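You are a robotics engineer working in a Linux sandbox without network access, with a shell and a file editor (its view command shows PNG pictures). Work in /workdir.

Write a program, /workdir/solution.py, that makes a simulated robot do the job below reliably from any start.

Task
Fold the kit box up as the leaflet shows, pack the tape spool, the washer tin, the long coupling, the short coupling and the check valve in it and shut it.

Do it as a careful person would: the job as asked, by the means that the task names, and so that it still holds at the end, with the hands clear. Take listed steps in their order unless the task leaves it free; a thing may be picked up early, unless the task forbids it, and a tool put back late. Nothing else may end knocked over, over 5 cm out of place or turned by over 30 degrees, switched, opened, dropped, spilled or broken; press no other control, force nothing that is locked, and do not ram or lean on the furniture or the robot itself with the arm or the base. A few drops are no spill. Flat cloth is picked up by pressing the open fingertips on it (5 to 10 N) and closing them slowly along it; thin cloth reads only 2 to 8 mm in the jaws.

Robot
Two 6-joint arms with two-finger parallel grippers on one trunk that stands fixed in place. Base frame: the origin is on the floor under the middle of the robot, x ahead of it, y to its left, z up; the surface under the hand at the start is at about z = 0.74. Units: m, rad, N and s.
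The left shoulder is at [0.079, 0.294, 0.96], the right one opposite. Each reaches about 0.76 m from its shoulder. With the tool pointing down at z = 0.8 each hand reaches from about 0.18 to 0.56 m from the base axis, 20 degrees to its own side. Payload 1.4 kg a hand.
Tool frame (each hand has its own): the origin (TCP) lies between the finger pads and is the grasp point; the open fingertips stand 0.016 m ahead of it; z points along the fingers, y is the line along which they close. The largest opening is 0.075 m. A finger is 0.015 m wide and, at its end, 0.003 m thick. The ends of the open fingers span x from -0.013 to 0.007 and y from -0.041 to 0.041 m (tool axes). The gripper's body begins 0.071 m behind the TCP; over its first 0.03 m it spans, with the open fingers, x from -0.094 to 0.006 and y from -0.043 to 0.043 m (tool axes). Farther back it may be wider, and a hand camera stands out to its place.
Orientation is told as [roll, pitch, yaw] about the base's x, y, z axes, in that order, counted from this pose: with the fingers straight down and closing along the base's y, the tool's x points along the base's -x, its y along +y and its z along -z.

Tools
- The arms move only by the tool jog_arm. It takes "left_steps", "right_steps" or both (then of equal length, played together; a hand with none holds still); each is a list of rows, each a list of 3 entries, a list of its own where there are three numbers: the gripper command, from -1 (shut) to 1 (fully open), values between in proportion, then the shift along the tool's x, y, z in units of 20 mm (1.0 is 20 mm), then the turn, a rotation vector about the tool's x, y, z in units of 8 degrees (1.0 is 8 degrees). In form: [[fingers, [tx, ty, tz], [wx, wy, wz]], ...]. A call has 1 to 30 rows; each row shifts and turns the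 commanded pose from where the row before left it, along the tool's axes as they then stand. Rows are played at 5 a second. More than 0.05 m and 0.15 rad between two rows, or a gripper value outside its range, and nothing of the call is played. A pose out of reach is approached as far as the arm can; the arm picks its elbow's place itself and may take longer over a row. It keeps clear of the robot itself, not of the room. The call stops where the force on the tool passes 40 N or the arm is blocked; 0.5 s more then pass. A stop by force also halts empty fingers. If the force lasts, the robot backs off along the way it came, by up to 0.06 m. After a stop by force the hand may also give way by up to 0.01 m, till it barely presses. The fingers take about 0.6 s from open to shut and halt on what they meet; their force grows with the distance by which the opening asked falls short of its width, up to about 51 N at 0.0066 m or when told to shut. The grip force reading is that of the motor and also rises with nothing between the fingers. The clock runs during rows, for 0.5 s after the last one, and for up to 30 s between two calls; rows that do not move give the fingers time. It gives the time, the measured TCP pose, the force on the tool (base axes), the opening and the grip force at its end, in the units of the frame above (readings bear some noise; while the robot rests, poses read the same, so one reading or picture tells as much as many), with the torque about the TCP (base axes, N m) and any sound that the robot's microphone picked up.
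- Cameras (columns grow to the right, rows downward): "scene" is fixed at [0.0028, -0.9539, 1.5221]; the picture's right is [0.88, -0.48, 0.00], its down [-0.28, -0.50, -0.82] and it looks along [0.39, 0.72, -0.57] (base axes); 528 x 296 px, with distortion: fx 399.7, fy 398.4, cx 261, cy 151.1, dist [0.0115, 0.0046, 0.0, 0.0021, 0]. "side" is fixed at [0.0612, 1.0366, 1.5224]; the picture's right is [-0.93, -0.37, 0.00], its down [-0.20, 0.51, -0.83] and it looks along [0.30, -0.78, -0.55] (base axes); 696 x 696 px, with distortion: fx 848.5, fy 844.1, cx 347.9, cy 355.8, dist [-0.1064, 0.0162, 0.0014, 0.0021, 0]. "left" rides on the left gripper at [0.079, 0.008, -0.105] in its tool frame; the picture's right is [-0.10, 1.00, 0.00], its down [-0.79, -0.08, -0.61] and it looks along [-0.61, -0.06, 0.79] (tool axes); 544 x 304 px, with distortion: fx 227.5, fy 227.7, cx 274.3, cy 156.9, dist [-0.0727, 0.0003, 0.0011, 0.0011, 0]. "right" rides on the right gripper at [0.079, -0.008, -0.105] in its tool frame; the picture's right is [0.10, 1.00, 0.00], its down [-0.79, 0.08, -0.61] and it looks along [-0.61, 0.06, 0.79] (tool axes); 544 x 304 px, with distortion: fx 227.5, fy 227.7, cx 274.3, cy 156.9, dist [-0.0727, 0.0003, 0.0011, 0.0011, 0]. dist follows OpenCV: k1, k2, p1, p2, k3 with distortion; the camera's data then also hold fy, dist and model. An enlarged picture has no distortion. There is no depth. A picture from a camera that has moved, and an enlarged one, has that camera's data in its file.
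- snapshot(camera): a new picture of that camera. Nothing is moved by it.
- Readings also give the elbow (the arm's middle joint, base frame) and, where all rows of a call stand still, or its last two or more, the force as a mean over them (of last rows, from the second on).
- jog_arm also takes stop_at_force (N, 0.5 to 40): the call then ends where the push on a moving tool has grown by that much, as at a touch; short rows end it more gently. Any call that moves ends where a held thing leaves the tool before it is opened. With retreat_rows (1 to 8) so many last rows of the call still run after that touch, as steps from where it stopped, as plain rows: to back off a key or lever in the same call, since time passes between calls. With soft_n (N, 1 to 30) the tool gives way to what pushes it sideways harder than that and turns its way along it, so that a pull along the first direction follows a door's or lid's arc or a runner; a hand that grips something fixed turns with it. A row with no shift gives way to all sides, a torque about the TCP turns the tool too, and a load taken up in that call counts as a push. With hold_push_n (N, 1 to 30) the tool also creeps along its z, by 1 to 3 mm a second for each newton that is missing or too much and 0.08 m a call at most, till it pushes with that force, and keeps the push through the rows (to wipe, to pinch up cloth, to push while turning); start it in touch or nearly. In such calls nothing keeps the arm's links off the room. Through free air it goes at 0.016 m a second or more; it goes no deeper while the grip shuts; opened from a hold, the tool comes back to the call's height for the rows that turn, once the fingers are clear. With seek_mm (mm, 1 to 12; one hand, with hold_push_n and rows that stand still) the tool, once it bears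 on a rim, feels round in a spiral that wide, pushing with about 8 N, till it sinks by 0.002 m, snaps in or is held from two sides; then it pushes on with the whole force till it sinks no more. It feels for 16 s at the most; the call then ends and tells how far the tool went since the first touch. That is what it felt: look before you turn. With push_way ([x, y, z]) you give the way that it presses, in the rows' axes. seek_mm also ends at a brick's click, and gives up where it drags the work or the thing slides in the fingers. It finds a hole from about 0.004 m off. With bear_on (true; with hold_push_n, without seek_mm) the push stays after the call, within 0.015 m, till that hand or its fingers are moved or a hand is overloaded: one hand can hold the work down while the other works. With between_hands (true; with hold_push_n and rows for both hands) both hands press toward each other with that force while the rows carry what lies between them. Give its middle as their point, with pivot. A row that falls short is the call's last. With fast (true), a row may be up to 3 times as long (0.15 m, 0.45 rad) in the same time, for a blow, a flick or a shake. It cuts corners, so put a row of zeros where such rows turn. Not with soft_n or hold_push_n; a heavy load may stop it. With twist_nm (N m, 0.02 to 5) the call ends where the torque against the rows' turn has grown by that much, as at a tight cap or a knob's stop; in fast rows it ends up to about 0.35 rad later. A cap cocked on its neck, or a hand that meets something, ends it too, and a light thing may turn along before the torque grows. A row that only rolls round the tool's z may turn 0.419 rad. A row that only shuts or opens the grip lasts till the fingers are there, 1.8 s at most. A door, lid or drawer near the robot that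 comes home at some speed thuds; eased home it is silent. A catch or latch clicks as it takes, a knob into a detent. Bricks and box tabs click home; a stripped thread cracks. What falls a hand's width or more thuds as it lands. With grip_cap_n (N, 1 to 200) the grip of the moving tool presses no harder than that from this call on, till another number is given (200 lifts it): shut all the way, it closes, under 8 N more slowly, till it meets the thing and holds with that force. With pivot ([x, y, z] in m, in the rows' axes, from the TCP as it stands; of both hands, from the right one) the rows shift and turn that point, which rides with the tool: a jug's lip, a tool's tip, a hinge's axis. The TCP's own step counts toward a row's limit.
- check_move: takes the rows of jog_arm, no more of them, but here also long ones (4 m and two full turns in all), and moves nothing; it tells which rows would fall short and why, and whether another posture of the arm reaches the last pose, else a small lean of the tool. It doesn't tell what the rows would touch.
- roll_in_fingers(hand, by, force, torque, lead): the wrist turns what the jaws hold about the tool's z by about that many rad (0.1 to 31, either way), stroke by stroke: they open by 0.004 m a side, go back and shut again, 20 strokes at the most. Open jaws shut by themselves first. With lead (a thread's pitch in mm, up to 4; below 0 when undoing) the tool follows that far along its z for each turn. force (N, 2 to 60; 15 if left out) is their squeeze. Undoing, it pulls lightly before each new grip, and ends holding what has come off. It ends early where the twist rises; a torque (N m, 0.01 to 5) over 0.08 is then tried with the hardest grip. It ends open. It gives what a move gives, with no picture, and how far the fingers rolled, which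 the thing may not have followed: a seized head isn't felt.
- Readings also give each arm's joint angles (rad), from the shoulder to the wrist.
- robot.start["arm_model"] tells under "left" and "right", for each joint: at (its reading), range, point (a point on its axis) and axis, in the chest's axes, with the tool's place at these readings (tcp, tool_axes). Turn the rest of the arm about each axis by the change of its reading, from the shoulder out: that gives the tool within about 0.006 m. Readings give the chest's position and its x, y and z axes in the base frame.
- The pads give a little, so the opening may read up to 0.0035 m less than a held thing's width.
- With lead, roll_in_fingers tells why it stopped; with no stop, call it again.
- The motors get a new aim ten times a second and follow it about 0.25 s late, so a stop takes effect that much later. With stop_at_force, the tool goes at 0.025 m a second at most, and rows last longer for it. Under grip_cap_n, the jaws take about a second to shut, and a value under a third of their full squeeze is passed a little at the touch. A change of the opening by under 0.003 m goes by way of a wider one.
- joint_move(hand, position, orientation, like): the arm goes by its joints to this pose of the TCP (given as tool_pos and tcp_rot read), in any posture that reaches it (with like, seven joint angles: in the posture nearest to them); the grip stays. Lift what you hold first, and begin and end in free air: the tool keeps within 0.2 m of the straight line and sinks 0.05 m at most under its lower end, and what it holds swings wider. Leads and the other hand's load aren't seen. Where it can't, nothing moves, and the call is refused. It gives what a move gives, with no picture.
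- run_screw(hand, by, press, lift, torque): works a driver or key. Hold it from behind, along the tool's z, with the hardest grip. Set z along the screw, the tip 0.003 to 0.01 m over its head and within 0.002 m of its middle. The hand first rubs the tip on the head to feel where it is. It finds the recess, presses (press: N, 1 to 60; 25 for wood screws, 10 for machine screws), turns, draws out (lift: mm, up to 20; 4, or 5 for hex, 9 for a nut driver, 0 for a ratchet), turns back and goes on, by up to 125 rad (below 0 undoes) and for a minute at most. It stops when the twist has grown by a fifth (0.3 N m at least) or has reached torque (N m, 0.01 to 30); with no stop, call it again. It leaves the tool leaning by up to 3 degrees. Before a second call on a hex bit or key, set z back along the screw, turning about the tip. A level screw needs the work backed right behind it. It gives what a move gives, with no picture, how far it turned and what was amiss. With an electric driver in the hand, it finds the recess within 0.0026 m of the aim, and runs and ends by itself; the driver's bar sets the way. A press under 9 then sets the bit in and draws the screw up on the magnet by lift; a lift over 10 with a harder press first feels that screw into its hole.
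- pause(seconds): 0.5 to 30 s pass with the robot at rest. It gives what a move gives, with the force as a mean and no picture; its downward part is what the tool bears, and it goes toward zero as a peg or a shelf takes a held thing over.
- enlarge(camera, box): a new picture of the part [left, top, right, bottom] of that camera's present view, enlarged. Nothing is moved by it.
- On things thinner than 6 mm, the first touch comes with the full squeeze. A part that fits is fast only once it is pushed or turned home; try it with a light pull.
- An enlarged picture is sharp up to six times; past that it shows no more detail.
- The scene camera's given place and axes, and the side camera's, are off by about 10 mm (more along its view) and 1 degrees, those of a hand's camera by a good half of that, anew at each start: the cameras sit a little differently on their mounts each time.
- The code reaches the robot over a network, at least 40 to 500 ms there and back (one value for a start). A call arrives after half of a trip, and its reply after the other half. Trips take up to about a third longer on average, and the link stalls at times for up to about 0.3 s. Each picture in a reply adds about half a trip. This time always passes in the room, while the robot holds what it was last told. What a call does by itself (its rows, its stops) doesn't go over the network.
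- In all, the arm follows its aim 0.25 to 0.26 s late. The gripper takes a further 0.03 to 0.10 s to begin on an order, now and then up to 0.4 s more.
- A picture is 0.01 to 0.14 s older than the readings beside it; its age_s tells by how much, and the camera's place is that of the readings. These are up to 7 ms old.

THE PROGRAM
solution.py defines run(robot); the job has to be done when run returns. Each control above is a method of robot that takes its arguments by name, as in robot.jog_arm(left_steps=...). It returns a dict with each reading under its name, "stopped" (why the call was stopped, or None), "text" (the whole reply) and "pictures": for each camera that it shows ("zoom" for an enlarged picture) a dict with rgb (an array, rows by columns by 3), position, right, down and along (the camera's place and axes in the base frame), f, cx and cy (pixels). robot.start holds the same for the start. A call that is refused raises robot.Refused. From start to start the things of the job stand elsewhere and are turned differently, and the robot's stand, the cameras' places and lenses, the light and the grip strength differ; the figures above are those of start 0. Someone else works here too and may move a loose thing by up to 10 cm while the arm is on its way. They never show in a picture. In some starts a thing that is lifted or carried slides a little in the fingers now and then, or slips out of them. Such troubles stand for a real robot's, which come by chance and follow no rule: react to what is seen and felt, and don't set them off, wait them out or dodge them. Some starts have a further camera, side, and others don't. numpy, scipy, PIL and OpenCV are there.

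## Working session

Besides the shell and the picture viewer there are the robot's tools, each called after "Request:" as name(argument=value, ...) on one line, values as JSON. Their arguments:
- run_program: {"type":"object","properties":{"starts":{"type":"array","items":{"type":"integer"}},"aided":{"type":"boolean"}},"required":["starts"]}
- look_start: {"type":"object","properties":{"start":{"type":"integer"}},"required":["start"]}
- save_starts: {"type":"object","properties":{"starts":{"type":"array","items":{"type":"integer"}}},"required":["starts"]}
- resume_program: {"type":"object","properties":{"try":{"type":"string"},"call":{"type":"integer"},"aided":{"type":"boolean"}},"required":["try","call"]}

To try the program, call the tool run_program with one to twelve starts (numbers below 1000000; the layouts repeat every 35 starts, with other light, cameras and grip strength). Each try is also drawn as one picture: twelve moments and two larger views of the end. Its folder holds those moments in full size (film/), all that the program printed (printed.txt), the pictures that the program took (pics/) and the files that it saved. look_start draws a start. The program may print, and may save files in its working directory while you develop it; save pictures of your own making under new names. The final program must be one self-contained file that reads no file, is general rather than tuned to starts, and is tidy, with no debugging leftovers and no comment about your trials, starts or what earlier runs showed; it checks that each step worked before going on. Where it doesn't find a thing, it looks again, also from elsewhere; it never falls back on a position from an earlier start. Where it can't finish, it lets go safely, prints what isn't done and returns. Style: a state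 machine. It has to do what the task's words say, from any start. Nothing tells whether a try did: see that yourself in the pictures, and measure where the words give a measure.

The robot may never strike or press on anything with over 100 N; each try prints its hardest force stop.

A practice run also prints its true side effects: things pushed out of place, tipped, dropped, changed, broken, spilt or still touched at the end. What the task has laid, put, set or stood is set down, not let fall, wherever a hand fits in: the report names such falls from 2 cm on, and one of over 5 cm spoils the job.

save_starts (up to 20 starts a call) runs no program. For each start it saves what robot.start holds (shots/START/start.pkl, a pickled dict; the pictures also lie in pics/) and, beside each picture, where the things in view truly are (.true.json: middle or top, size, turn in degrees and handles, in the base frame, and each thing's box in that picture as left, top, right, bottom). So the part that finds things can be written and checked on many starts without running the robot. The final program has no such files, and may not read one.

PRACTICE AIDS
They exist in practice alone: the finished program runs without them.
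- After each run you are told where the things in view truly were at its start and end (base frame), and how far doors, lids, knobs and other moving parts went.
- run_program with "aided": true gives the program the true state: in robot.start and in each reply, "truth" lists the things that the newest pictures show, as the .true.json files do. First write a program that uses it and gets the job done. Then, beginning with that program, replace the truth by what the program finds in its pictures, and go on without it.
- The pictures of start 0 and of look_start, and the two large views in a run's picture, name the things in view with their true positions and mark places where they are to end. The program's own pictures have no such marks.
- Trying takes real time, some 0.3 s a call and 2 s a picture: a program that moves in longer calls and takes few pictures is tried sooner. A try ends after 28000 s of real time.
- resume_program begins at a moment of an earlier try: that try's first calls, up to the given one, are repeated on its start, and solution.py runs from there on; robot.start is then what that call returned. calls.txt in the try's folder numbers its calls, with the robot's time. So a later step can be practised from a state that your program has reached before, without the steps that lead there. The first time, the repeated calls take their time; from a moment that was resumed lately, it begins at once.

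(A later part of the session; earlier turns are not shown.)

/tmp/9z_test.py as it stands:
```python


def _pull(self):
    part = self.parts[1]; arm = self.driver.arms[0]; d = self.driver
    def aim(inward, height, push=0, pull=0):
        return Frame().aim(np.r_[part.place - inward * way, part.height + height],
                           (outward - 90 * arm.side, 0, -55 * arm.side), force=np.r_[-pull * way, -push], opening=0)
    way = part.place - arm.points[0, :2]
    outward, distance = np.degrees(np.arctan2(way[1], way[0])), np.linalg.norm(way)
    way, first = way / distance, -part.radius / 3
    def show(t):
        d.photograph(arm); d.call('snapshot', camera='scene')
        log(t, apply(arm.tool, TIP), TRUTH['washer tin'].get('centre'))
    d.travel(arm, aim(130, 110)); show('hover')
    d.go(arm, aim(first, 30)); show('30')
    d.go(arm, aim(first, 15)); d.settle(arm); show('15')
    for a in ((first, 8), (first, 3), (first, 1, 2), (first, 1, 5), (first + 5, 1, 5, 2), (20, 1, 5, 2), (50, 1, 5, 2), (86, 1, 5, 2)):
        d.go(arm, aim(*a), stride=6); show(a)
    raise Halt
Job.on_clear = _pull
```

Request:
resume_program(try="070_start42", call=490, aided=true)

```text
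start 42: the program ran to its end; ended at 1767 s after 242 calls; force stops 0; side effects: none; picture: runs/071_start42/film.png
truly, at the start (base frame, m): kit box middle [0.48, -0.018, 0.741], turned -177.0 degrees; tape spool middle [0.6, 0.238, 0.748], turned 68.0 degrees; kit box inside top [0.481, -0.019, 0.743], turned -177.0 degrees; washer tin middle [0.388, 0.226, 0.75], turned 156.0 degrees; long coupling middle [0.457, -0.527, 0.761], turned 88.0 degrees; short coupling middle [0.377, -0.417, 0.754], turned -55.0 degrees; check valve middle [0.566, -0.394, 0.752], turned -9.0 degrees; kit box inner wall middle [0.471, 0.142, 0.741], turned to -0.0 degrees (shut 90.0, open 0.0); kit box right front ear middle [0.358, 0.078, 0.741], turned to -0.0 degrees (shut 90.0, open 0.0); kit box wall top middle [0.473, 0.113, 0.741], turned to -0.0 degrees (shut 90.0, open 0.0); kit box lid flap middle [0.498, -0.309, 0.741], turned to 0.0 degrees (shut 90.0, open 0.0); kit box front wall middle [0.474, 0.084, 0.741], turned to -0.0 degrees (shut 90.0, open 0.0); kit box right lid wing middle [0.386, -0.226, 0.741], turned to 0.0 degrees (shut 90.0, open 0.0)
truly, at the end (base frame, m): kit box middle [0.388, 0.036, 0.742], turned 179.0 degrees; tape spool middle [0.507, 0.384, 0.748], turned 84.0 degrees; kit box inside top [0.388, 0.035, 0.743], turned 179.0 degrees; washer tin middle [0.386, 0.384, 0.75], turned -176.0 degrees; long coupling middle [0.457, -0.527, 0.761], turned 88.0 degrees; short coupling middle [0.377, -0.417, 0.754], turned -55.0 degrees; check valve middle [0.566, -0.394, 0.752], turned -9.0 degrees; kit box left lid wing middle [0.491, -0.168, 0.742], turned to 0.0 degrees (shut 90.0, open 0.0); kit box lid middle [0.385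, -0.163, 0.741], turned to 0.0 degrees (shut 90.0, open 0.0); kit box lid flap middle [0.383, -0.255, 0.742], turned to 0.3 degrees (shut 90.0, open 0.0); kit box left back ear middle [0.45, -0.043, 0.767], turned to 79.7 degrees (shut 90.0, open 0.0); kit box wall top middle [0.389, 0.11, 0.793], turned to 84.9 degrees (shut 90.0, open 0.0); kit box left front ear middle [0.451, 0.109, 0.767], turned to 89.6 degrees (shut 90.0, open 0.0); kit box back wall middle [0.386, -0.066, 0.742], turned to -0.0 degrees (shut 90.0, open 0.0); kit box front wall middle [0.389, 0.113, 0.767], turned to 89.5 degrees (shut 90.0, open 0.0); kit box inner wall middle [0.389, 0.106, 0.768], turned to 94.3 degrees (shut 90.0, open 0.0)
truly, parts that move: kit box inner wall turns from 90 (shut) to 0 (open) degrees: -0 at the start, -0 to 111.4 on the way, 94.3 at the end; kit box right front ear turns from 90 (shut) to 0 (open) degrees: -0 at the start, -78.8 to 149.8 on the way, 89.6 at the end; kit box wall top turns from 90 (shut) to 0 (open) degrees: -0 at the start, -0 to 97.4 on the way, 84.9 at the end; kit box lid flap turns from 90 (shut) to 0 (open) degrees: 0 at the start, 0 to 0.3 on the way, 0.3 at the end; kit box front wall turns from 90 (shut) to 0 (open) degrees: -0 at the start, -0.1 to 90.7 on the way, 89.5 at the end; kit box right lid wing turns from 90 (shut) to 0 (open) degrees: 0 at the start, 0 to 63.9 on the way, 31.1 at the end; kit box lid turns from 90 (shut) to 0 (open) degrees: 0 at the start, -0.2 to 0.2 on the way, 0 at the end; kit box right back ear turns from 90 (shut) to 0 (open) degrees: 0 at the start, -78.8 to 148.2 on the way, 81.5 at the end
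```

```bash
cd /workdir; grep -E "TRY|Error" runs/071*/log.txt | cut -c5-
```

```text
{} False 65/0/0.2(-5,0.8;60,7.3) 39/16/0.2(3,1.7;42,1.9) 15/4/0.1(24,2.0;39,1.6)
{'lean': 4} False 64/0/0.2(-5,-0.7;59,5.4) 40/12/1.6(3,0.1;43,0.5) 40/12/5.0(3,2.7;44,0.7) 22/0/0.5(21,3.9;43,0.7)
{'lean': 20} True 65/0/0.2(-4,1.7;60,8.4) 40/13/2.3(3,2.6;43,3.0) 39/14/5.3(4,4.9;42,3.0) 39/14/11.7(7,8.6;45,2.6)
{'grip': 12} True 65/0/0.1(-5,0.6;59,6.9) 41/14/2.2(2,1.8;42,1.9) 41/14/5.5(2,4.2;43,2.0) 40/13/12.1(4,8.6;44,1.9)
{'grip': 21} False 65/0/0.3(-5,0.7;59,7.1) 41/17/1.6(2,1.7;43,2.0) 41/18/5.3(3,4.1;44,2.0) 34/0/0.1(9,7.7;42,2.1)
{'push': 14} False 65/0/0.2(-6,1.2;58,7.3) 41/13/2.3(0,2.3;41,2.4) 40/11/5.4(1,4.3;42,2.5) 19/0/0.1(18,5.3;36,2.4)
{'push': 26} True 64/0/0.2(-1,-4.2;63,3.0) 43/14/1.7(3,-0.5;46,0.2) 42/13/6.0(5,2.7;47,0.5) 42/11/12.9(7,7.2;49,0.3)
{'end': -3, 'load': 0.5} False 65/0/0.2(-4,0.5;60,6.8) 39/1/0.1(-4,-0.0;35,2.0) 22/1/0.1(11,2.6;34,2.0)
{'y': 195} True 64/0/0.1(-6,1.0;58,7.1) 41/16/2.4(2,1.6;43,1.8) 41/14/5.8(2,4.1;43,1.9) 41/13/12.5(4,8.5;45,1.8)
{'y': 235} True 64/0/0.3(-5,0.7;59,6.9) 42/11/2.2(0,1.8;42,1.9) 42/11/5.3(1,4.1;43,2.0) 41/15/12.4(3,8.6;43,1.8)
{'margin': 14} False 64/0/0.3(-10,0.6;54,6.9) 36/10/0.1(-0,1.5;36,1.7) 15/5/0.1(20,2.1;34,1.8)
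{'opening': 58} False 58/0/0.1(-7,0.8;51,5.9) 36/10/0.1(1,1.7;37,2.0) 16/5/0.1(20,2.4;35,2.0)
{} True 65/0/0.1(-5,0.8;59,7.2) 42/14/2.1(1,1.4;42,1.8) 41/13/5.5(2,4.0;43,2.0) 41/12/12.5(4,8.6;44,1.8)
{'lean': 4} True 65/0/0.2(-5,-0.3;59,5.9) 41/15/2.1(1,0.2;43,0.6) 41/13/5.6(2,2.8;43,0.7) 41/12/12.4(4,7.6;44,0.8)
{'lean': 20} True 65/0/0.3(-5,1.7;60,7.7) 41/14/2.0(2,2.5;43,2.9) 40/14/5.3(3,5.2;43,3.2) 40/12/11.9(6,9.0;46,2.6)
{'grip': 12} True 65/0/0.3(-5,0.6;59,6.7) 42/8/2.3(1,1.6;43,1.8) 42/8/5.6(2,4.0;44,2.0) 40/10/12.6(4,8.4;44,1.7)
{'grip': 21} True 65/0/0.2(-7,0.9;58,6.7) 37/15/2.8(2,2.2;39,2.1) 37/17/5.5(3,4.0;40,2.2) 37/17/12.0(5,8.4;41,2.4)
{'push': 14} False 65/0/0.2(-5,1.1;59,7.1) 39/11/2.4(1,2.4;40,2.4) 38/11/4.9(2,4.3;40,2.6) 21/0/0.1(17,5.7;38,2.4)
{'push': 26} True 65/0/0.1(-2,-1.9;62,5.0) 41/15/2.0(4,-0.2;45,0.4) 41/14/5.9(5,2.6;46,0.7) 40/14/12.9(7,7.1;47,0.4)
{'end': -3, 'load': 0.5} False 65/0/0.5(-6,0.8;59,7.0) 37/1/0.1(-3,-0.2;34,1.7) 35/15/5.3(-0,4.0;35,2.4) 8/0/0.1(25,2.8;32,1.8)
{'y': 195} False 64/0/0.2(-7,0.4;57,6.2) 39/16/0.2(3,1.6;42,1.8) 17/3/0.1(23,2.2;40,1.8)
{'y': 235} True 64/0/0.2(-5,0.9;60,7.3) 41/15/2.0(1,1.5;42,1.8) 41/14/5.4(2,4.3;43,2.3) 40/14/12.3(4,8.6;44,2.1)
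{'margin': 14} False 65/0/0.3(-11,0.8;54,7.0) 36/7/0.1(0,1.5;36,1.8) 17/3/0.1(18,2.2;35,1.8)
{'opening': 58} False 58/0/0.0(-6,0.8;52,6.3) 35/14/0.1(1,1.5;36,1.7) 16/3/0.1(19,2.3;35,1.8)
```

```bash
cd /workdir && ls dev dev/src && wc -l dev/src/*.py && cat dev/src/9z_test.py && cat dev/build.py
```

```text
dev:
build.py
cal.py
drift.py
dry.py
ds.pkl
ds.py
e1.py
e10.py
e11.py
e12.py
e13.py
e14.py
e15.py
e16.py
e17.py
e18.py
e19.py
e2.py
e20.py
e21.py
e22.py
e23.py
e24.py
e25.py
e26.py
e27.py
e3.py
e30.py
e31.py
e32.py
e33.py
e34.py
e35.py
e36.py
e37.py
e38.py
e4.py
e5.py
e6.py
e7.py
e8.py
e9.py
end.py
hand.py
last.sh
lay.py
lg.py
lib0.py
lib1.py
lib2.py
mk.py
off.py
offs.py
p.py
pin.py
rk.py
sh.py
src
src_064
util.py

dev/src:
1_motion.py
2_vision.py
2b_parts.py
3_job.py
4_states.py
9_dev.py
9z_test.py
   487 dev/src/1_motion.py
   373 dev/src/2_vision.py
   202 dev/src/2b_parts.py
   796 dev/src/3_job.py
   249 dev/src/4_states.py
    84 dev/src/9_dev.py
    33 dev/src/9z_test.py
  2224 total
def tcrease(self, arm, y=214, lean=12, grip=16, push=20, end=1, last=10, load=0.75, opening=65, margin=9, yaw=-90):
    edge = (130, y); inward = np.array([-1., 0, 0])
    def outer(gap): return np.array([TIP[0], -sign * gap / 2, TIP[2]])
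    def inner(gap): return outer(-gap)
    def by_outer(height, tilt=-5, gap=opening, **details):
        return self.box.aim(np.r_[edge, height] - margin * inward, (yaw, lean, sign * tilt), outer(gap), **details)
    def by_inner(tilt, gap, height=0, push=0, **details):
        return self.box.aim(pivot + height * UP, (yaw, lean, sign * tilt), inner(gap), force=-push * UP, **details)
    def st():
        o, i = self.felt(arm, outer(arm.gap)), self.felt(arm, inner(arm.gap))
        return f"{arm.gap:.0f}/{arm.squeeze:.0f}/{true_box(TRUTH).angles['wing', 1]:.1f}({130 - o[0]:.0f},{o[2]:.1f};{130 - i[0]:.0f},{i[2]:.1f})"
    driver = self.driver; sign = np.sign(attitude(yaw)[:, 1] @ inward)
    driver.travel(arm, by_outer(60, opening=opening)); self.glance(arm)
    driver.go(arm, by_outer(22), by_outer(12)); driver.go(arm, by_outer(8)); driver.settle(arm)
    driver.go(arm, *[by_outer(-share, force=-share * push * UP) for share in (0, 0.5, 1)], stride=4); tr = [st()]
    driver.go(arm, *[by_outer(-1, (end + 5) * share - 5, opening - min(15, 30 * share), force=-push * UP,
                              force_at=(0, sign * (80 * min(share, load) - 33), TIP[2]),
                              opening=opening - 30 * share) for share in np.arange(1, 10) / 9], grip=grip)
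    gap = arm.gap; pivot = self.felt(arm, inner(gap)); tr.append(st())
    for tilt in range(3, last + 1, 7):
        driver.go(arm, by_inner(tilt, gap, push=push, opening=0), twist=0.04, grip=grip + tilt % 2 * 0.3); tr.append(st())
        held = arm.squeeze > 3 and arm.gap > 20
        if not held: break
        pivot, gap = pivot - inward * (gap - arm.gap), arm.gap
    driver.go(arm, by_inner(tilt, gap, push=10, opening=gap + 5), by_inner(tilt, gap + 5, push=4), by_inner(tilt, gap + 5, 10, opening=gap + 15), by_inner(10, gap, 70))
    return held, tr
def _t(self):
    for k in TRIALS:
        try: held, tr = tcrease(self, self.rear, **k); log('TRY', k, held, *tr)
        except Setback as e: log('TRY', k, e); self.let_go()
    raise Halt
Job.on_crease_lid = _t
TRIALS = [{}, dict(lean=4), dict(lean=20), dict(grip=12), dict(grip=21), dict(push=14), dict(push=26), dict(end=-3, load=0.5), dict(y=195), dict(y=235), dict(margin=14), dict(opening=58)] * 2
"""build.py [STOP_STATE|-] [run_dir_prefix call]  -> solution.py (dev build)"""
import sys,glob,base64
a=sys.argv[1:]; st=None
if len(a)>2:
    d=glob.glob(f'/workdir/runs/{a[1]}*')[0]; st=base64.b64encode(open(f'{d}/state_{a[2]}.pkl','rb').read()).decode(); print(d)
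src=''.join(open(f).read() for f in sorted(glob.glob('/workdir/dev/src/*.py')))+f'\nSTATE={st!r}\nSTOP={a[0] if a else None!r}\n'
compile(src,'s','exec'); open('/workdir/solution.py','w').write(src)
```

```bash
cd /workdir && cat dev/src/4_states.py
```

```text
# ---------------------------------------------------------------- the job

# Presses, as (angle, force) on the way. The ears resist the side walls until they have bent.
FIRST_WALL_PRESS = [(90, 4), (110, 4), (125, 6), (140, 7), (150, 10), (160, 16), (160, 24)]
WALL_PRESS = [(90, 1.5), (110, 3), (125, 5), (140, 7), (150, 10), (160, 16), (160, 24)]
WING_PRESS = [(90, 4), (110, 4.5), (125, 5.5), (140, 6), (170, 7), (170, 10)]
FLAP_PRESS = [(90, 4), (105, 4.5)]       # leaves the flap springy enough to hold the lid shut
STARTED = 19                            # the angle from which a fingertip can raise a panel
ROLLED = dict(front=90, top=85, inner=95)
SHUT = dict(back=88, lid=93, flap=87)


class State(enum.Enum):
    """The steps of the job in their order, each with the tries that it may take."""

    SURVEY = "finding the box and the parts", 3
    CLEAR = "clearing room to fold", 16
    CREASE_SIDES = "creasing the side walls", 20
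    FOLD_SIDES = "standing the side walls up", 9
    FOLD_EARS = "folding the ears in", 6
    CREASE_FRONT = "creasing the front wall", 5
    ROLL_FRONT = "rolling the front wall over", 4
    CREASE_LID = "creasing the lid's wings and flap", 26
    FOLD_LID = "standing the lid's wings and flap up", 6
    CREASE_BACK = "creasing the back wall", 5
    PACK = "packing the parts", 18
    CHECK = "checking the contents", 5
    SHUT = "shutting the lid", 4
    DONE = "", 0


class Job(Packer):
    """The state machine. Each state's method does one piece of work and names the next state."""

    disturbed = False

    def on_survey(self):
        self.survey()
        return State.CLEAR

    def on_clear(self):
        if not self.find_lost_parts():
            raise Setback("a part is nowhere to be seen")
        in_the_way = [part for part in self.parts if self.is_in_the_way(part)]
        if in_the_way:
            self.transfer(max(in_the_way, key=lambda part: abs(part.place[1]) - part.place[0]), self.parking_place)
            return State.CLEAR
        self.look()
        return State.CREASE_SIDES

    def crease_and_look(self, name, *pinch):
        expected = 0.65 * self.box.angles[name] + 15
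        self.unsure = {name: (0, expected + 15)}
        if self.crease(*pinch):
            self.box.angles[name] = expected
        self.look()

    def on_crease_sides(self):
        if self.box.angles["side", NEAR] < STARTED:
            self.bring(-125, least_x=max(378, self.table_edge + 154), tolerance=22)
            self.crease_and_look(("side", NEAR), self.front, (-142.2, 0), (1, 0), 90, 8, 73)
        elif self.box.angles["side", FAR] < STARTED:
            self.bring(-120, most_x=412)
            self.crease_and_look(("side", FAR), self.front, (142.2, -20), (-1, 0), 90, 8, 73)
        else:
            return State.FOLD_SIDES
        return State.CREASE_SIDES

    def on_fold_sides(self):
        low = [name for name in SIDES if self.box.angles[name] < 85]
        if not low:
            return State.FOLD_EARS
        if min(self.box.angles[name] for name in low) < 10:
            return State.CREASE_SIDES
        self.bring(-110, tolerance=28)
        with self.holding_down(self.rear, (-10, 58), 21):
            for name in low:
                self.unsure |= {name: (0, 110)} | {ear: (-50, 30) for ear in EARS if ear[1] == name[1]}
                fresh, far = self.box.angles[name] < 70, name[1] == FAR
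                presses = [FIRST_WALL_PRESS] * int(fresh) + [WALL_PRESS] * (2 if far or not fresh else 1)
                self.push_over(self.front, name, -50, 42 if far else 38, (90, 5, 3 * far), presses)
                self.box.angles[name] = 88
        self.look()
        return State.FOLD_SIDES

    def on_fold_ears(self):
        out = [name for name in EARS if self.box.angles[name] < 55]
        if not out:
            return State.CREASE_FRONT
        self.bring(-10)
        for sy, arm in ((-1, self.front), (1, self.rear)):
            if any(name[2] == sy for name in out):
                self.go_home(arm)
                with self.holding_down(self.driver.other(arm), (0, -112 * sy), 13):
                    for name in out:
                        if name[2] == sy:
                            self.unsure[name] = -50, 90
                            self.fold_ear(arm, name)
        self.look()
        return State.FOLD_EARS

    def on_crease_front(self):
        if self.box.angles["front"] > 14:
            return State.ROLL_FRONT
        self.bring(-25, tolerance=35)
        self.unsure = {"front": (0, 45)}
        self.carry_by_wall(self.usual_place(-40), tipping=55)
        self.box.angles["front"] = 21
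        self.look()
        return State.CREASE_FRONT

    def on_roll_front(self):
        self.bring(-40)
        self.unsure = {"front": (10, 100)}
        self.mishaps = [dict(front=50, top=0, inner=0), dict(front=52, top=56, inner=61), ROLLED]
        with self.holding_down(self.rear, (-10, 45), 20):
            self.roll_front_wall()
        self.box.angles.update(ROLLED)
        self.look()
        if self.box.angles["front"] < 80:
            raise Setback("the front wall has sprung back")
        self.press_wall_top()
        return State.CREASE_LID

    def on_crease_lid(self):
        if self.box.angles["wing", NEAR] < STARTED:
            self.bring(-40, least_x=max(372, self.table_edge + 146), tolerance=25)
            self.crease_and_look(("wing", NEAR), self.rear, (-130, 214), (1, 0), -90, 0, 65)
        elif self.box.angles["wing", FAR] < STARTED:
            self.bring(-40, tolerance=25)
            self.crease_and_look(("wing", FAR), self.rear, (130, 214), (-1, 0), -90, 12, 65)
        elif self.box.angles["flap"] < STARTED:
            self.bring(-40, tolerance=25)
            self.crease_and_look("flap", self.rear, (15, 313.3), (0, -1), 0, 0, 65)
        else:
            return State.FOLD_LID
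        return State.CREASE_LID

    def on_fold_lid(self):
        low = [name for name in LID_RIMS if self.box.angles[name] < (46 if name == "flap" else 87)]
        if not low:
            return State.CREASE_BACK
        if min(self.box.angles[name] for name in low) < 10:
            return State.CREASE_LID
        self.bring(-40, tolerance=25)
        with self.holding_down(self.front, (0, 142), 21):
            for name in low:
                self.unsure[name] = 0, 110
                if name == "flap":
                    self.push_over(self.rear, name, 0, 30, (0, 10), [FLAP_PRESS])
                else:
                    self.push_over(self.rear, name, 219, 30, (-90, 22), [WING_PRESS])
                self.box.angles[name] = 56 if name == "flap" else 93
        self.look()
        return State.FOLD_LID

    def on_crease_back(self):
        if self.box.angles["back"] > 7:
            return State.PACK
        self.bring(-25, tolerance=25)
        self.unsure = {"back": (0, 40)}
        self.carry_by_wall(self.usual_place(-35), tipping=-54)
        self.box.angles["back"] = 17
        self.look()
        return State.CREASE_BACK

    def on_pack(self):
        waiting = [part for part in self.parts if not part.packed]
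        if not waiting:
            return State.CHECK
        part = min(waiting, key=lambda part: part.tries // 3)
        part.tries += 1
        self.transfer(part, self.packing_place)
        return State.PACK

    def on_check(self):
        for part in self.missing_inside():
            try:
                self.approach(part)
            except Setback as setback:
                print(f"While checking the contents: {setback}.")
            part.packed = part.place is not None and self.is_inside(part, part.place, -25)
        self.look()
        return State.SHUT if all(part.packed for part in self.parts) else State.PACK

    def on_shut(self):
        if self.box.lid_angle < 100:
            self.bring(-45, tolerance=25)
        self.unsure = {"lid": (0, 95), "back": (0, 95)}
        self.mishaps = [dict(back=50, lid=5, flap=55), dict(back=55, lid=45, flap=55),
                        dict(back=88, lid=55, flap=55), SHUT]
        self.raise_lid()
        self.tuck_flap()
        self.box.angles.update(SHUT)
        self.look()
        if self.box.lid_angle < 170:
            raise Setback("the lid has sprung open")
        return State.DONE

    def let_go(self):
        """Stop pressing, set down what a hand holds, open the fingers and lift both hands."""
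        def insist(arm, aims):
            for attempt in range(6):
                arm.relax()
                with contextlib.suppress(Setback):
                    return self.driver.go(arm, *aims(attempt), stride=12, grip=FULL_GRIP)

        def raised(tool, attempt):
            upright = (0.5, 0, 1)[attempt % 3]
            way = upright * UP - (1 - upright) * tool[:3, 2]
            return Aim(clear_of_trunk(pose(max(0, 110 - tool[2, 3]) * way) @ tool))

        for arm in self.driver.arms:
            insist(arm, lambda _: [Aim(arm.tool)])
        for arm in self.driver.arms:
            if arm.gap > 14 and arm.squeeze > 8 and not arm.opening:
                insist(arm, lambda _: [Aim(pose(min(0, 6 - apply(arm.tool, TIP)[2]) * UP) @ arm.tool)])
            opening = min(FULL_OPENING, arm.gap + 20 * (arm.gap > 1))
            insist(arm, lambda _: [Aim(arm.tool, opening=opening)] * 3)
            insist(arm, lambda attempt: [raised(arm.tool, attempt)])

    def step(self, state):
        """Run one state; after a setback, let go, stay in it and begin with a look."""
        try:
            if self.disturbed:
                self.look()
                self.disturbed = False
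            return getattr(self, "on_" + state.name.lower())()
        except Setback as setback:
            print(f"While {state.value[0]}: {setback}.")
        self.let_go()
        self.disturbed = state is not State.SURVEY
        return state

    def work(self, state=State.SURVEY):
        tries = dict.fromkeys(State, 0)
        while tries[state] < state.value[1]:
            tries[state] += 1
            state = self.step(state)
        with contextlib.suppress(Setback):
            for arm in self.driver.arms:
                self.go_home(arm)
        left = list(State)[list(State).index(state):-1]
        print("Not done: " + "; ".join(step.value[0] for step in left) + "." if left
              else "The box is folded, packed and shut.")


def run(robot):
    Job(robot).work()
```

```bash
cd /workdir && sed -n 1,420p dev/src/3_job.py
```

```text
# ---------------------------------------------------------------- looking about

NEAR, FAR = -1, 1
SIDES = [("side", FAR), ("side", NEAR)]
EARS = [("ear", sx, sy) for sy in (-1, 1) for sx in (FAR, NEAR)]
WINGS = [("wing", NEAR), ("wing", FAR)]
LID_RIMS = WINGS + ["flap"]
# Fingertip places and attitudes of the left hand; the right hand takes their mirror images.
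HOME = (330, 330, 170), (-45,)
OVERVIEW = (300, 260, 230), (0, -3)
TABLE_VIEWS = [((290, 300, 230), (0, -8)), ((400, 130, 210), (-10, 25)),
               ((430, 340, 200), (10, 25)), ((310, 440, 200), (20, -3, -10))]
# Attitudes and distances from which the flat blank is viewed.
BLANK_VIEWS = [(45, 5, 10, 330), (0, -5, -20, 300), (0, 0, 0, 280), (0, 0, 30, 330), (-45, 25, 0, 330),
               (-90, 0, 25, 310), (-100, 25, 0, 330), (-90, 0, -20, 310), (-60, 0, 0, 390)]


class Bench:
    """What is known about the table, the box and the parts, and ways to find it out."""

    def __init__(self, robot):
        self.driver = Driver(robot, self.obstacles)
        self.parts = list_parts()
        self.box = None
        self.table_edge = None
        self.front = self.rear = None       # the arms on the front wall's and the lid's side
        self.searches = 0
        self.unsure = {}                    # the range of each hinge worked on since the last look
        self.mishaps = []                   # other sets of angles that this work may have left

    def obstacles(self):
        tops = [(*(part.place + part.extent * np.array(cos_sin(angle))), part.height)
                for part in self.parts if part.place is not None for angle in range(0, 360, 90)]
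        return np.vstack([np.zeros((1, 3)), *tops, *([self.box.edges()] if self.box else [])])

    def go_home(self, arm):
        self.driver.travel(arm, Frame(mirror=arm.side).aim(*HOME, opening=0))
        self.driver.anchor(arm)

    def view_table(self, arm):
        """Pictures of the arm's half of the table; each search takes them from other places."""
        shift = np.array([(0, 0, 0), (25, -50, -30), (10, 45, -50)][self.searches % 3])
        for point, axes in TABLE_VIEWS:
            self.driver.travel(arm, Frame(mirror=arm.side).aim(point + shift, axes, opening=0))
            yield self.driver.photograph(arm)

    def view_blank(self, arm):
        """Pictures of the blank from many sides."""
        frame = Frame(mirror=arm.side)
        for *axes, distance in BLANK_VIEWS:
            spot = self.box.world((0, 60, 0)) if self.box else (430, 0, 0)
            aim = frame.aim(frame.local(spot), axes, opening=0,
                            by=np.array([79 - 0.37 * distance, 0, 0.93 * distance - 105]))
            for _ in range(20):
                if arm.leeway(aim) > 0.12 and apply(aim.tool, np.vstack(hand_hulls(0)))[:, 0].max() < 560:
                    self.driver.travel(arm, aim)
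                    yield self.driver.photograph(arm)
                    break
                aim.tool[:3, 3] += 0.12 * (frame.world((340, 150, 150)) - aim.tool[:3, 3])

    def survey(self):
        """Find the blank, calibrate both arms on it, and find the table's edge and the parts."""
        arms, views, shots = self.driver.arms, [], []
        self.box = None
        for arm in sorted(arms, key=lambda arm: -arm.side * arm.tool[1, 3]):
            self.go_home(arm)
        for arm in arms:
            for number, picture in enumerate(itertools.chain(self.view_table(arm), self.view_blank(arm))):
                shots.append((arm, arm.joints, picture, number < len(TABLE_VIEWS)))
                blank, camera, information, fitting = max(
                    ((blank, *locate_camera(picture, blank)) for blank in search_blank(picture)),
                    key=lambda found: found[-1])
                if fitting > 0.66 and picture.silhouette(blank.solids())[picture.valid].sum() > 9000:
                    self.box = blank
                    views.append((arm, arm.joints, blank, camera, information))
            self.go_home(arm)
        self.searches += 1
        mirror = np.sign(sum(view[2].mirror for view in views))
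        views = [view for view in views if view[2].mirror == mirror]
        if not views:
            raise Setback("the flat box isn't in sight")
        self.box, misfits, correction = calibrate(arms, views)
        log('misfits', round(correction, 1), [view[0].name[0] for view in views].count('l'), len(views), np.sort(misfits)[-4:])
        agreeing = [view[0] for view, misfit in zip(views, misfits) if misfit < 4]
        if min(map(agreeing.count, arms)) < 4 or correction > 3.5 + self.searches:
            raise Setback("the views of the flat box disagree")
        self.rear, self.front = arms[::self.box.mirror]
        for arm, joints, picture, _ in shots:
            picture.camera = arm.true_pose(joints) @ arm.mount
        self.table_edge = find_table_edge([shot[2] for shot in shots])
        self.note_parts([shot[2] for shot in shots if shot[3]], self.parts)

    def note_parts(self, pictures, parts):
        """Record where the pictures show the parts."""
        taken = [part.place for part in self.parts if part not in parts and part.place is not None]
        found = find_parts(pictures, parts, taken)
        for part in parts:
            part.place, part.heading, part.sure = found.get(part, (None, None, False))

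    def find_lost_parts(self):
        """Search the table, half by half; returns whether the place of every part is then known."""
        for _ in range(3):
            for arm in self.driver.arms:
                lost = [part for part in self.parts if part.place is None]
                if not lost:
                    return True
                self.go_home(self.driver.other(arm))
                self.note_parts(list(self.view_table(arm)), lost)
            self.searches += 1
        return all(part.place is not None for part in self.parts)

    def take_station(self, arm):
        """Hover where the arm's camera sees its end of the box."""
        frame, y = Frame(mirror=self.box.mirror), self.box.y * self.box.mirror
        if abs(self.box.yaw) > 12 or not -200 < y < 30:
            aim = Frame(mirror=arm.side).aim(*OVERVIEW, opening=0)
        elif arm is self.front:
            aim = frame.aim((425, y - 125, 185), (80,), opening=0)
        else:
            aim = frame.aim((325, y + 285, 215), (-80,), opening=0)
        self.driver.travel(arm, aim)
        self.driver.anchor(arm)

    def look(self):
        """Measure the box with both cameras; if it isn't as expected, also from elsewhere."""
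        for arm in sorted(self.driver.arms, key=lambda arm: arm.side * arm.tool[1, 3]):
            self.take_station(arm)
        pictures = [self.driver.photograph(arm) for arm in self.driver.arms]
        if self.measure(pictures, 0, 0.62):
            return
        for arm in self.driver.arms:
            self.driver.travel(arm, Frame(mirror=arm.side).aim(*OVERVIEW, opening=0))
        pictures += [self.driver.photograph(arm) for arm in self.driver.arms]
        if not self.measure(pictures, 120, 0.4):
            raise Setback("the box doesn't look as it should")

    def measure(self, pictures, radius, least_fit):
        guesses = [self.box.bent(angles) for angles in ({}, *self.mishaps)]
        box, fitting = find_box(pictures, guesses, self.unsure, radius)
        box = box.bent({name: np.clip(box.angles[name], *limits) for name, limits in self.unsure.items()})
        note_fit(pictures, box, fitting)
        if fitting > least_fit:
            self.box, self.unsure, self.mishaps = box, {}, []
        return fitting > least_fit

    def glance(self, arm):
        """Refine the box's place as seen by a hand that is about to work on it."""
        picture = self.driver.photograph(arm)
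        box, fitting = fit_box([picture], self.box, {}, leeway=1.5)
        note_fit([picture], box, fitting)
        if fitting < 0.35:
            raise Setback("the box has moved")
        self.box = box


# ---------------------------------------------------------------- folding

class Folder(Bench):
    """The hand movements that fold the box. Places are given in the box's axes."""

    def slim(self, arm, lean=10, tilt=26):
        """An attitude that leaves the other hand the most room."""
        return (10, lean, -tilt) if arm is self.front else (-10, lean, tilt)

    def on_panel(self, panel, point, fingers, across, lean=0, **details):
        """An aim with the fingers in a panel's plane, one on each side of it."""
        z, x = np.r_[fingers, 0], np.r_[across, 0]
        axes = panel[:3, :3] @ np.c_[x, np.cross(z, x), z] @ spin((0, -1, 0), lean)
        return self.box.aim(apply(panel, (*point, CARD / 2)), axes, **details)

    def felt(self, arm, point=TIP):
        """Where a point of the tool has got to, in the box's axes."""
        return self.box.local(apply(arm.tool, np.multiply(point, (1, self.box.mirror, 1))))

    def require_card(self, arm, what, layers=1):
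        if not 2 * layers - 1 < arm.gap < 4 * layers + 2:
            raise Setback(f"the {what} isn't in the fingers")

    @contextlib.contextmanager
    def holding_down(self, arm, spot, push):
        """Pin the box to the table with one hand's fingertips."""
        def aim(height, force=0):
            return box.aim((*spot, height), self.slim(arm), force=(0, 0, -force), opening=0)

        box = self.box
        self.driver.travel(arm, aim(90))
        self.driver.go(arm, aim(10))
        self.driver.go(arm, aim(3), aim(1, push / 2), aim(0, push), stride=4)
        yield
        self.driver.go(arm, aim(2, 6), aim(6), aim(100))

    def usual_place(self, y):
        """The box's x, y and yaw for most work; y is counted toward the lid's side."""
        return np.array([np.clip(self.table_edge + 92, 385, 398), y * self.box.mirror, 0.0])

    def bring(self, y, least_x=0, most_x=np.inf, tolerance=15):
        """Slide the box square to the robot, to a y counted toward the lid's side."""
        goal = self.usual_place(y)
        goal[0] = np.clip(goal[0], least_x + 6, most_x - 6)
        for attempt in range(6):
            box = self.box
            if (np.abs(goal - (box.x, box.y, box.yaw)) < np.array([13, tolerance, 5]) * (1 + attempt / 4)).all() \
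                    and least_x <= box.x <= most_x:
                return
            if box.angles["side", NEAR] > 60:
                self.carry_by_wall(goal)
            else:
                self.drag(goal)
            self.look()
        raise Setback("the box won't slide into place")

    def drag(self, goal):
        """Slide the flat blank toward a goal (x, y, yaw) under one fingertip of each hand."""
        def stage(share):
            moved = box.changed([], start + share * (goal - start))
            moved.x -= max(0, far_side(moved) - farthest)
            return moved

        def far_side(blank):
            return np.vstack(blank.solids())[:, 0].max()

        def fingertip(arm, share, height=0, push=0, sliding=False):
            spot, axes = touches[arm]
            point = stage(share).world((*spot, height))
            way = stage(share + 0.01).world((*spot, height)) - point
            force = sliding * (4 * way / (np.linalg.norm(way) + 0.02) + extra[arm]) - push * UP
            return level.aim(level.local(point), axes, force=level.local(force), opening=0)

        def lag(arm):
            return (apply(arm.target, TIP) - apply(arm.tool, TIP)) * (1, 1, 0)

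        def options(arm, share):
            for spot in itertools.product((0, -55, 55), (-160, -100, -30, 40, 100, 170, 240)):
                points = [stage(part).world((*spot, 30)) for part in (0, share)]
                if min(point[0] for point in points) > self.table_edge + 25:
                    for axes in (self.slim(arm, *slant) for slant in ((8, 12), (12, 22), (24, 16), (-5, 15))):
                        if all(arm.leeway(level.aim(level.local(point), axes)) > 0.2 for point in points):
                            yield spot, axes
                            break

        box, arms = self.box, (self.front, self.rear)
        start, level = np.array([box.x, box.y, box.yaw]), Frame(mirror=box.mirror)
        farthest = max(far_side(box), far_side(box.changed([], goal)))
        for share in (1, 0.5, 0.25):
            pairs = [pair for pair in itertools.product(*(options(arm, share) for arm in arms))
                     if pair[1][0][1] - pair[0][0][1] >= 200]
            if pairs:
                break
        else:
            raise Setback("the blank is out of reach")
        touches = dict(zip(arms, min(pairs, key=lambda pair: np.abs(
            np.array([pair[0][0], pair[1][0]]) - [(0, -40), (0, 180)]).sum())))
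        extra = dict.fromkeys(arms, 0)
        for arm in arms:
            self.driver.travel(arm, fingertip(arm, 0, 40))
        self.driver.move({arm: [fingertip(arm, 0, 8), fingertip(arm, 0, 3), fingertip(arm, 0, 2, 8)]
                          for arm in arms}, 8)
        count = int(np.abs((goal - start) * (1, 1, 3)).max() * share / 7) + 2
        first_lag, parts = {arm: lag(arm) for arm in arms}, np.linspace(0, share, count)
        self.box = stage(share)
        for _ in range(7):
            self.driver.move({arm: [fingertip(arm, part, 2, 8, True) for part in parts] for arm in arms})
            behind = {arm: lag(arm) - first_lag[arm] for arm in arms}
            log('  drag', *behind.values())
            if max(map(np.linalg.norm, behind.values())) < 4:
                break
            extra, parts = {arm: extra[arm] + np.clip(0.2 * behind[arm], -2.5, 2.5) for arm in arms}, [share]
        self.driver.move({arm: [fingertip(arm, share, 2, 5), fingertip(arm, share, 4), fingertip(arm, share, 40)]
                          for arm in arms})

    def carry_by_wall(self, goal, tipping=0):
        """Grip a wall and move the box to a goal (x, y, yaw).

        On the way it is tipped about the front (above 0) or back wall's crease, which bends
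        that crease against the table.
        """
        def aim(tip=0, height=0, **details):
            crease = about(np.array([0, -np.sign(tipping) * HALF_Y, CARD / 2]), (1, 0, 0), tip)
            return self.on_panel(pose(height * UP) @ crease @ wall, *hold, **details)

        driver, box = self.driver, self.box
        arm = self.rear if tipping < 0 or (not tipping and box.y * box.mirror > 30) else self.front
        if tipping < 0:
            wall, hold = pose((0, 3.5, 0)) @ fold("front", 90), ((-30, -110), (0, 1), (-1, 0), 20)
        else:
            wall, hold = fold(("side", NEAR), 90), ((-116, -13), (1, 0), (0, 1 if arm is self.rear else -1))
        self.go_home(driver.other(arm))
        driver.travel(arm, aim(0, 70, opening=50))
        driver.go(arm, aim())
        driver.go(arm, *[aim(opening=0)] * 4)
        self.require_card(arm, "wall", 3 if tipping < 0 else 1)
        if tipping:
            driver.go(arm, *[aim(tip, force=-2 * UP) for tip in np.linspace(0, tipping, 7)[1:]])
            driver.go(arm, *[aim(tip) for tip in np.linspace(tipping, 0, 5)[1:]])
        self.box = box.changed([], goal)
        driver.go(arm, aim(), stride=12)
        driver.go(arm, *[aim(opening=35)] * 3, aim(0, 70))

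    def crease(self, arm, edge, inward, yaw, lean, opening):
        """Start a fold in a flat panel; returns whether the pinch held to the end.

        One finger stands on the table at the panel's edge, the other pins the card behind the
        crease; they squeeze, and the hand tips over the inner finger.
        """
        def outer(gap):
            return np.array([TIP[0], -sign * gap / 2, TIP[2]])

        def inner(gap):
            return outer(-gap)

        def by_outer(height, tilt=-5, gap=opening, **details):
            return self.box.aim(np.r_[edge, height] - margin * inward, (yaw, lean, sign * tilt), outer(gap), **details)

        def by_inner(tilt, gap, height=0, push=0, **details):
            return self.box.aim(pivot + height * UP, (yaw, lean, sign * tilt), inner(gap),
                                force=-push * UP, **details)

        driver, inward, push = self.driver, np.r_[inward, 0], 20
        sign, margin = np.sign(attitude(yaw)[:, 1] @ inward), 9 if inward[0] < 0 else 4
        driver.travel(arm, by_outer(60, opening=opening))
        self.glance(arm)
        driver.go(arm, by_outer(22), by_outer(12))
        for _ in range(3):
            driver.go(arm, by_outer(8))
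            driver.settle(arm)
            driver.go(arm, *[by_outer(-share, force=-share * push * UP) for share in (0, 0.5, 1)], stride=4)
            landing = self.felt(arm, outer(opening)) - (*edge, 0)
            log('  table', self.felt(arm, outer(opening)))
            if landing @ inward < -1.5 or margin > 16:
                break
            driver.go(arm, by_outer(0), stride=4)
            margin += 4 + landing @ inward
        if landing[2] < -9:
            self.table_edge = max(self.table_edge, self.box.world((*edge, 0))[0] + 20)
            raise Setback("the finger has missed the table")
        driver.go(arm, *[by_outer(-1, 6 * share - 5, opening - min(15, 30 * share), force=-push * UP,
                                  force_at=(0, sign * (80 * min(share, 0.75) - 33), TIP[2]),
                                  opening=opening - 30 * share) for share in np.arange(1, 10) / 9], grip=16)
        gap = arm.gap
        pivot = self.felt(arm, inner(gap))
        trace = [(round(arm.gap), round(arm.squeeze))]
        for tilt in range(3, 39, 7):
            driver.go(arm, by_inner(tilt, gap, push=push, opening=0), twist=0.04, grip=16 + tilt % 2 * 0.3)
            trace.append((round(arm.gap), round(arm.squeeze)))
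            held = arm.squeeze > 3 and arm.gap > 20
            if not held:
                break
            pivot, gap = pivot - inward * (gap - arm.gap), arm.gap
        log('  pinch', edge, held, trace)
        driver.go(arm, by_inner(tilt, gap, push=10, opening=gap + 5), by_inner(tilt, gap + 5, push=4),
                  by_inner(tilt, gap + 5, 10, opening=gap + 15), by_inner(10, gap, 70))
        return held

    def push_over(self, arm, name, along, radius, axes, presses):
        """Push a started panel upright with the shut fingers, then press it over.

        Each press is a list of (angle, force). The panel springs back by about 60 degrees.
        """
        def at_edge(angle, effort=1):
            cos, sin = cos_sin(angle)
            rise = max(0, 30 - angle / 3)
            overlap = np.interp(angle, (first, 80), (min(12, width * cos_sin(first)[1] - 2), width - radius))
            push = effort * (2.7 + angle / 70) / cos_sin(90 - angle - rise)[0]
            return self.box.aim(hinge + width * (UP * sin - inward * cos) - UP * overlap - 3 * inward, axes, pad,
                                force=push * (np.array([inward, UP]).T @ cos_sin(rise)) + extra * inward)

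        def at_face(angle, radius, push=0.0):
            cos, sin = cos_sin(angle)
            normal = inward * sin + UP * cos
            return self.box.aim(hinge + radius * (UP * sin - inward * cos) - CARD / 2 * normal, axes, pad,
                                force=push * normal, opening=0)

        def outside(height):
            return self.box.aim(hinge - inward * (width * cos_sin(first)[0] + 65 - width) + UP * height, axes, opening=0)

        def bearing():
            way = self.felt(arm, pad) - hinge
            return np.degrees(np.arctan2(way[2], -way @ inward)), np.hypot(way[2], way @ inward)

        driver, (_, point, axis), first = self.driver, HINGES[name], min(self.box.angles[name], 75)
        width = WALL if name in SIDES else FLAP
        hinge, inward = np.r_[point + along * np.abs(axis), CARD / 2], np.cross(np.r_[axis, 0], UP)
        pad = TIP[0], 3 * np.sign(attitude(*axes)[:, 1] @ inward), TIP[2]
        extra = 0       # the force that the joints' friction has been found to take
        driver.travel(arm, outside(85))
        driver.go(arm, outside(max(2, width * cos_sin(first)[1] - 12)))
        driver.settle(arm)
        if first < 70:
            driver.go(arm, at_edge(first, 0), at_edge(first, 0.5), at_edge(first), at_edge(first + 5, 1.2),
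                      *map(at_edge, np.arange(first + 15, 75, 15)), stride=5)
            for extra in (0, 1.2, 2.4, 3.6, 4.8):
                driver.go(arm, at_edge(80), stride=8)
                log('  raised', name, bearing())
                if bearing()[0] > (72 if name in WINGS else 62):
                    break
            if not 60 < bearing()[0] < 120:
                driver.go(arm, outside(85))
                return
        for number, press in enumerate(presses):
            if number:
                driver.go(arm, at_face(60, 80), at_face(60, radius))
                driver.settle(arm)
            driver.go(arm, *[at_face(angle, radius, push + extra * (angle < 145))
                             for angle, push in press + press[-1:]], stride=10)
            angle, reach = bearing()
            log('  pressed', name, angle, reach)
            if reach > width + 8:       # the fingers have slipped over the edge
                driver.go(arm, Aim(arm.tool, arm.wrench / 3), Aim(arm.tool), at_face(120, 100))
                return
            driver.go(arm, *[at_face(angle, radius - back, push) for angle, back, push in (
                (160, 0, 4), (130, 3, 2), (105, 5, 1), (90, 5, 0), (70, 5, 0)) if angle <= press[-1][0]],
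                at_face(70, 90), stride=8)
            radius = min(radius + np.clip(width - 10 - reach, -6, 6) / 2, width - 4)

    def fold_ear(self, arm, name):
        """Grip an ear from above and bend it well past square, twice."""
        def aim(angle, height=0, outward=0, **details):
            return self.on_panel(pose((sx * outward, 0, height)) @ fold(name, 87, angle),
                                 (sx * 119, sy * (73 + radius)), (-sx, 0), (0, sx * sy), lean, **details)
```

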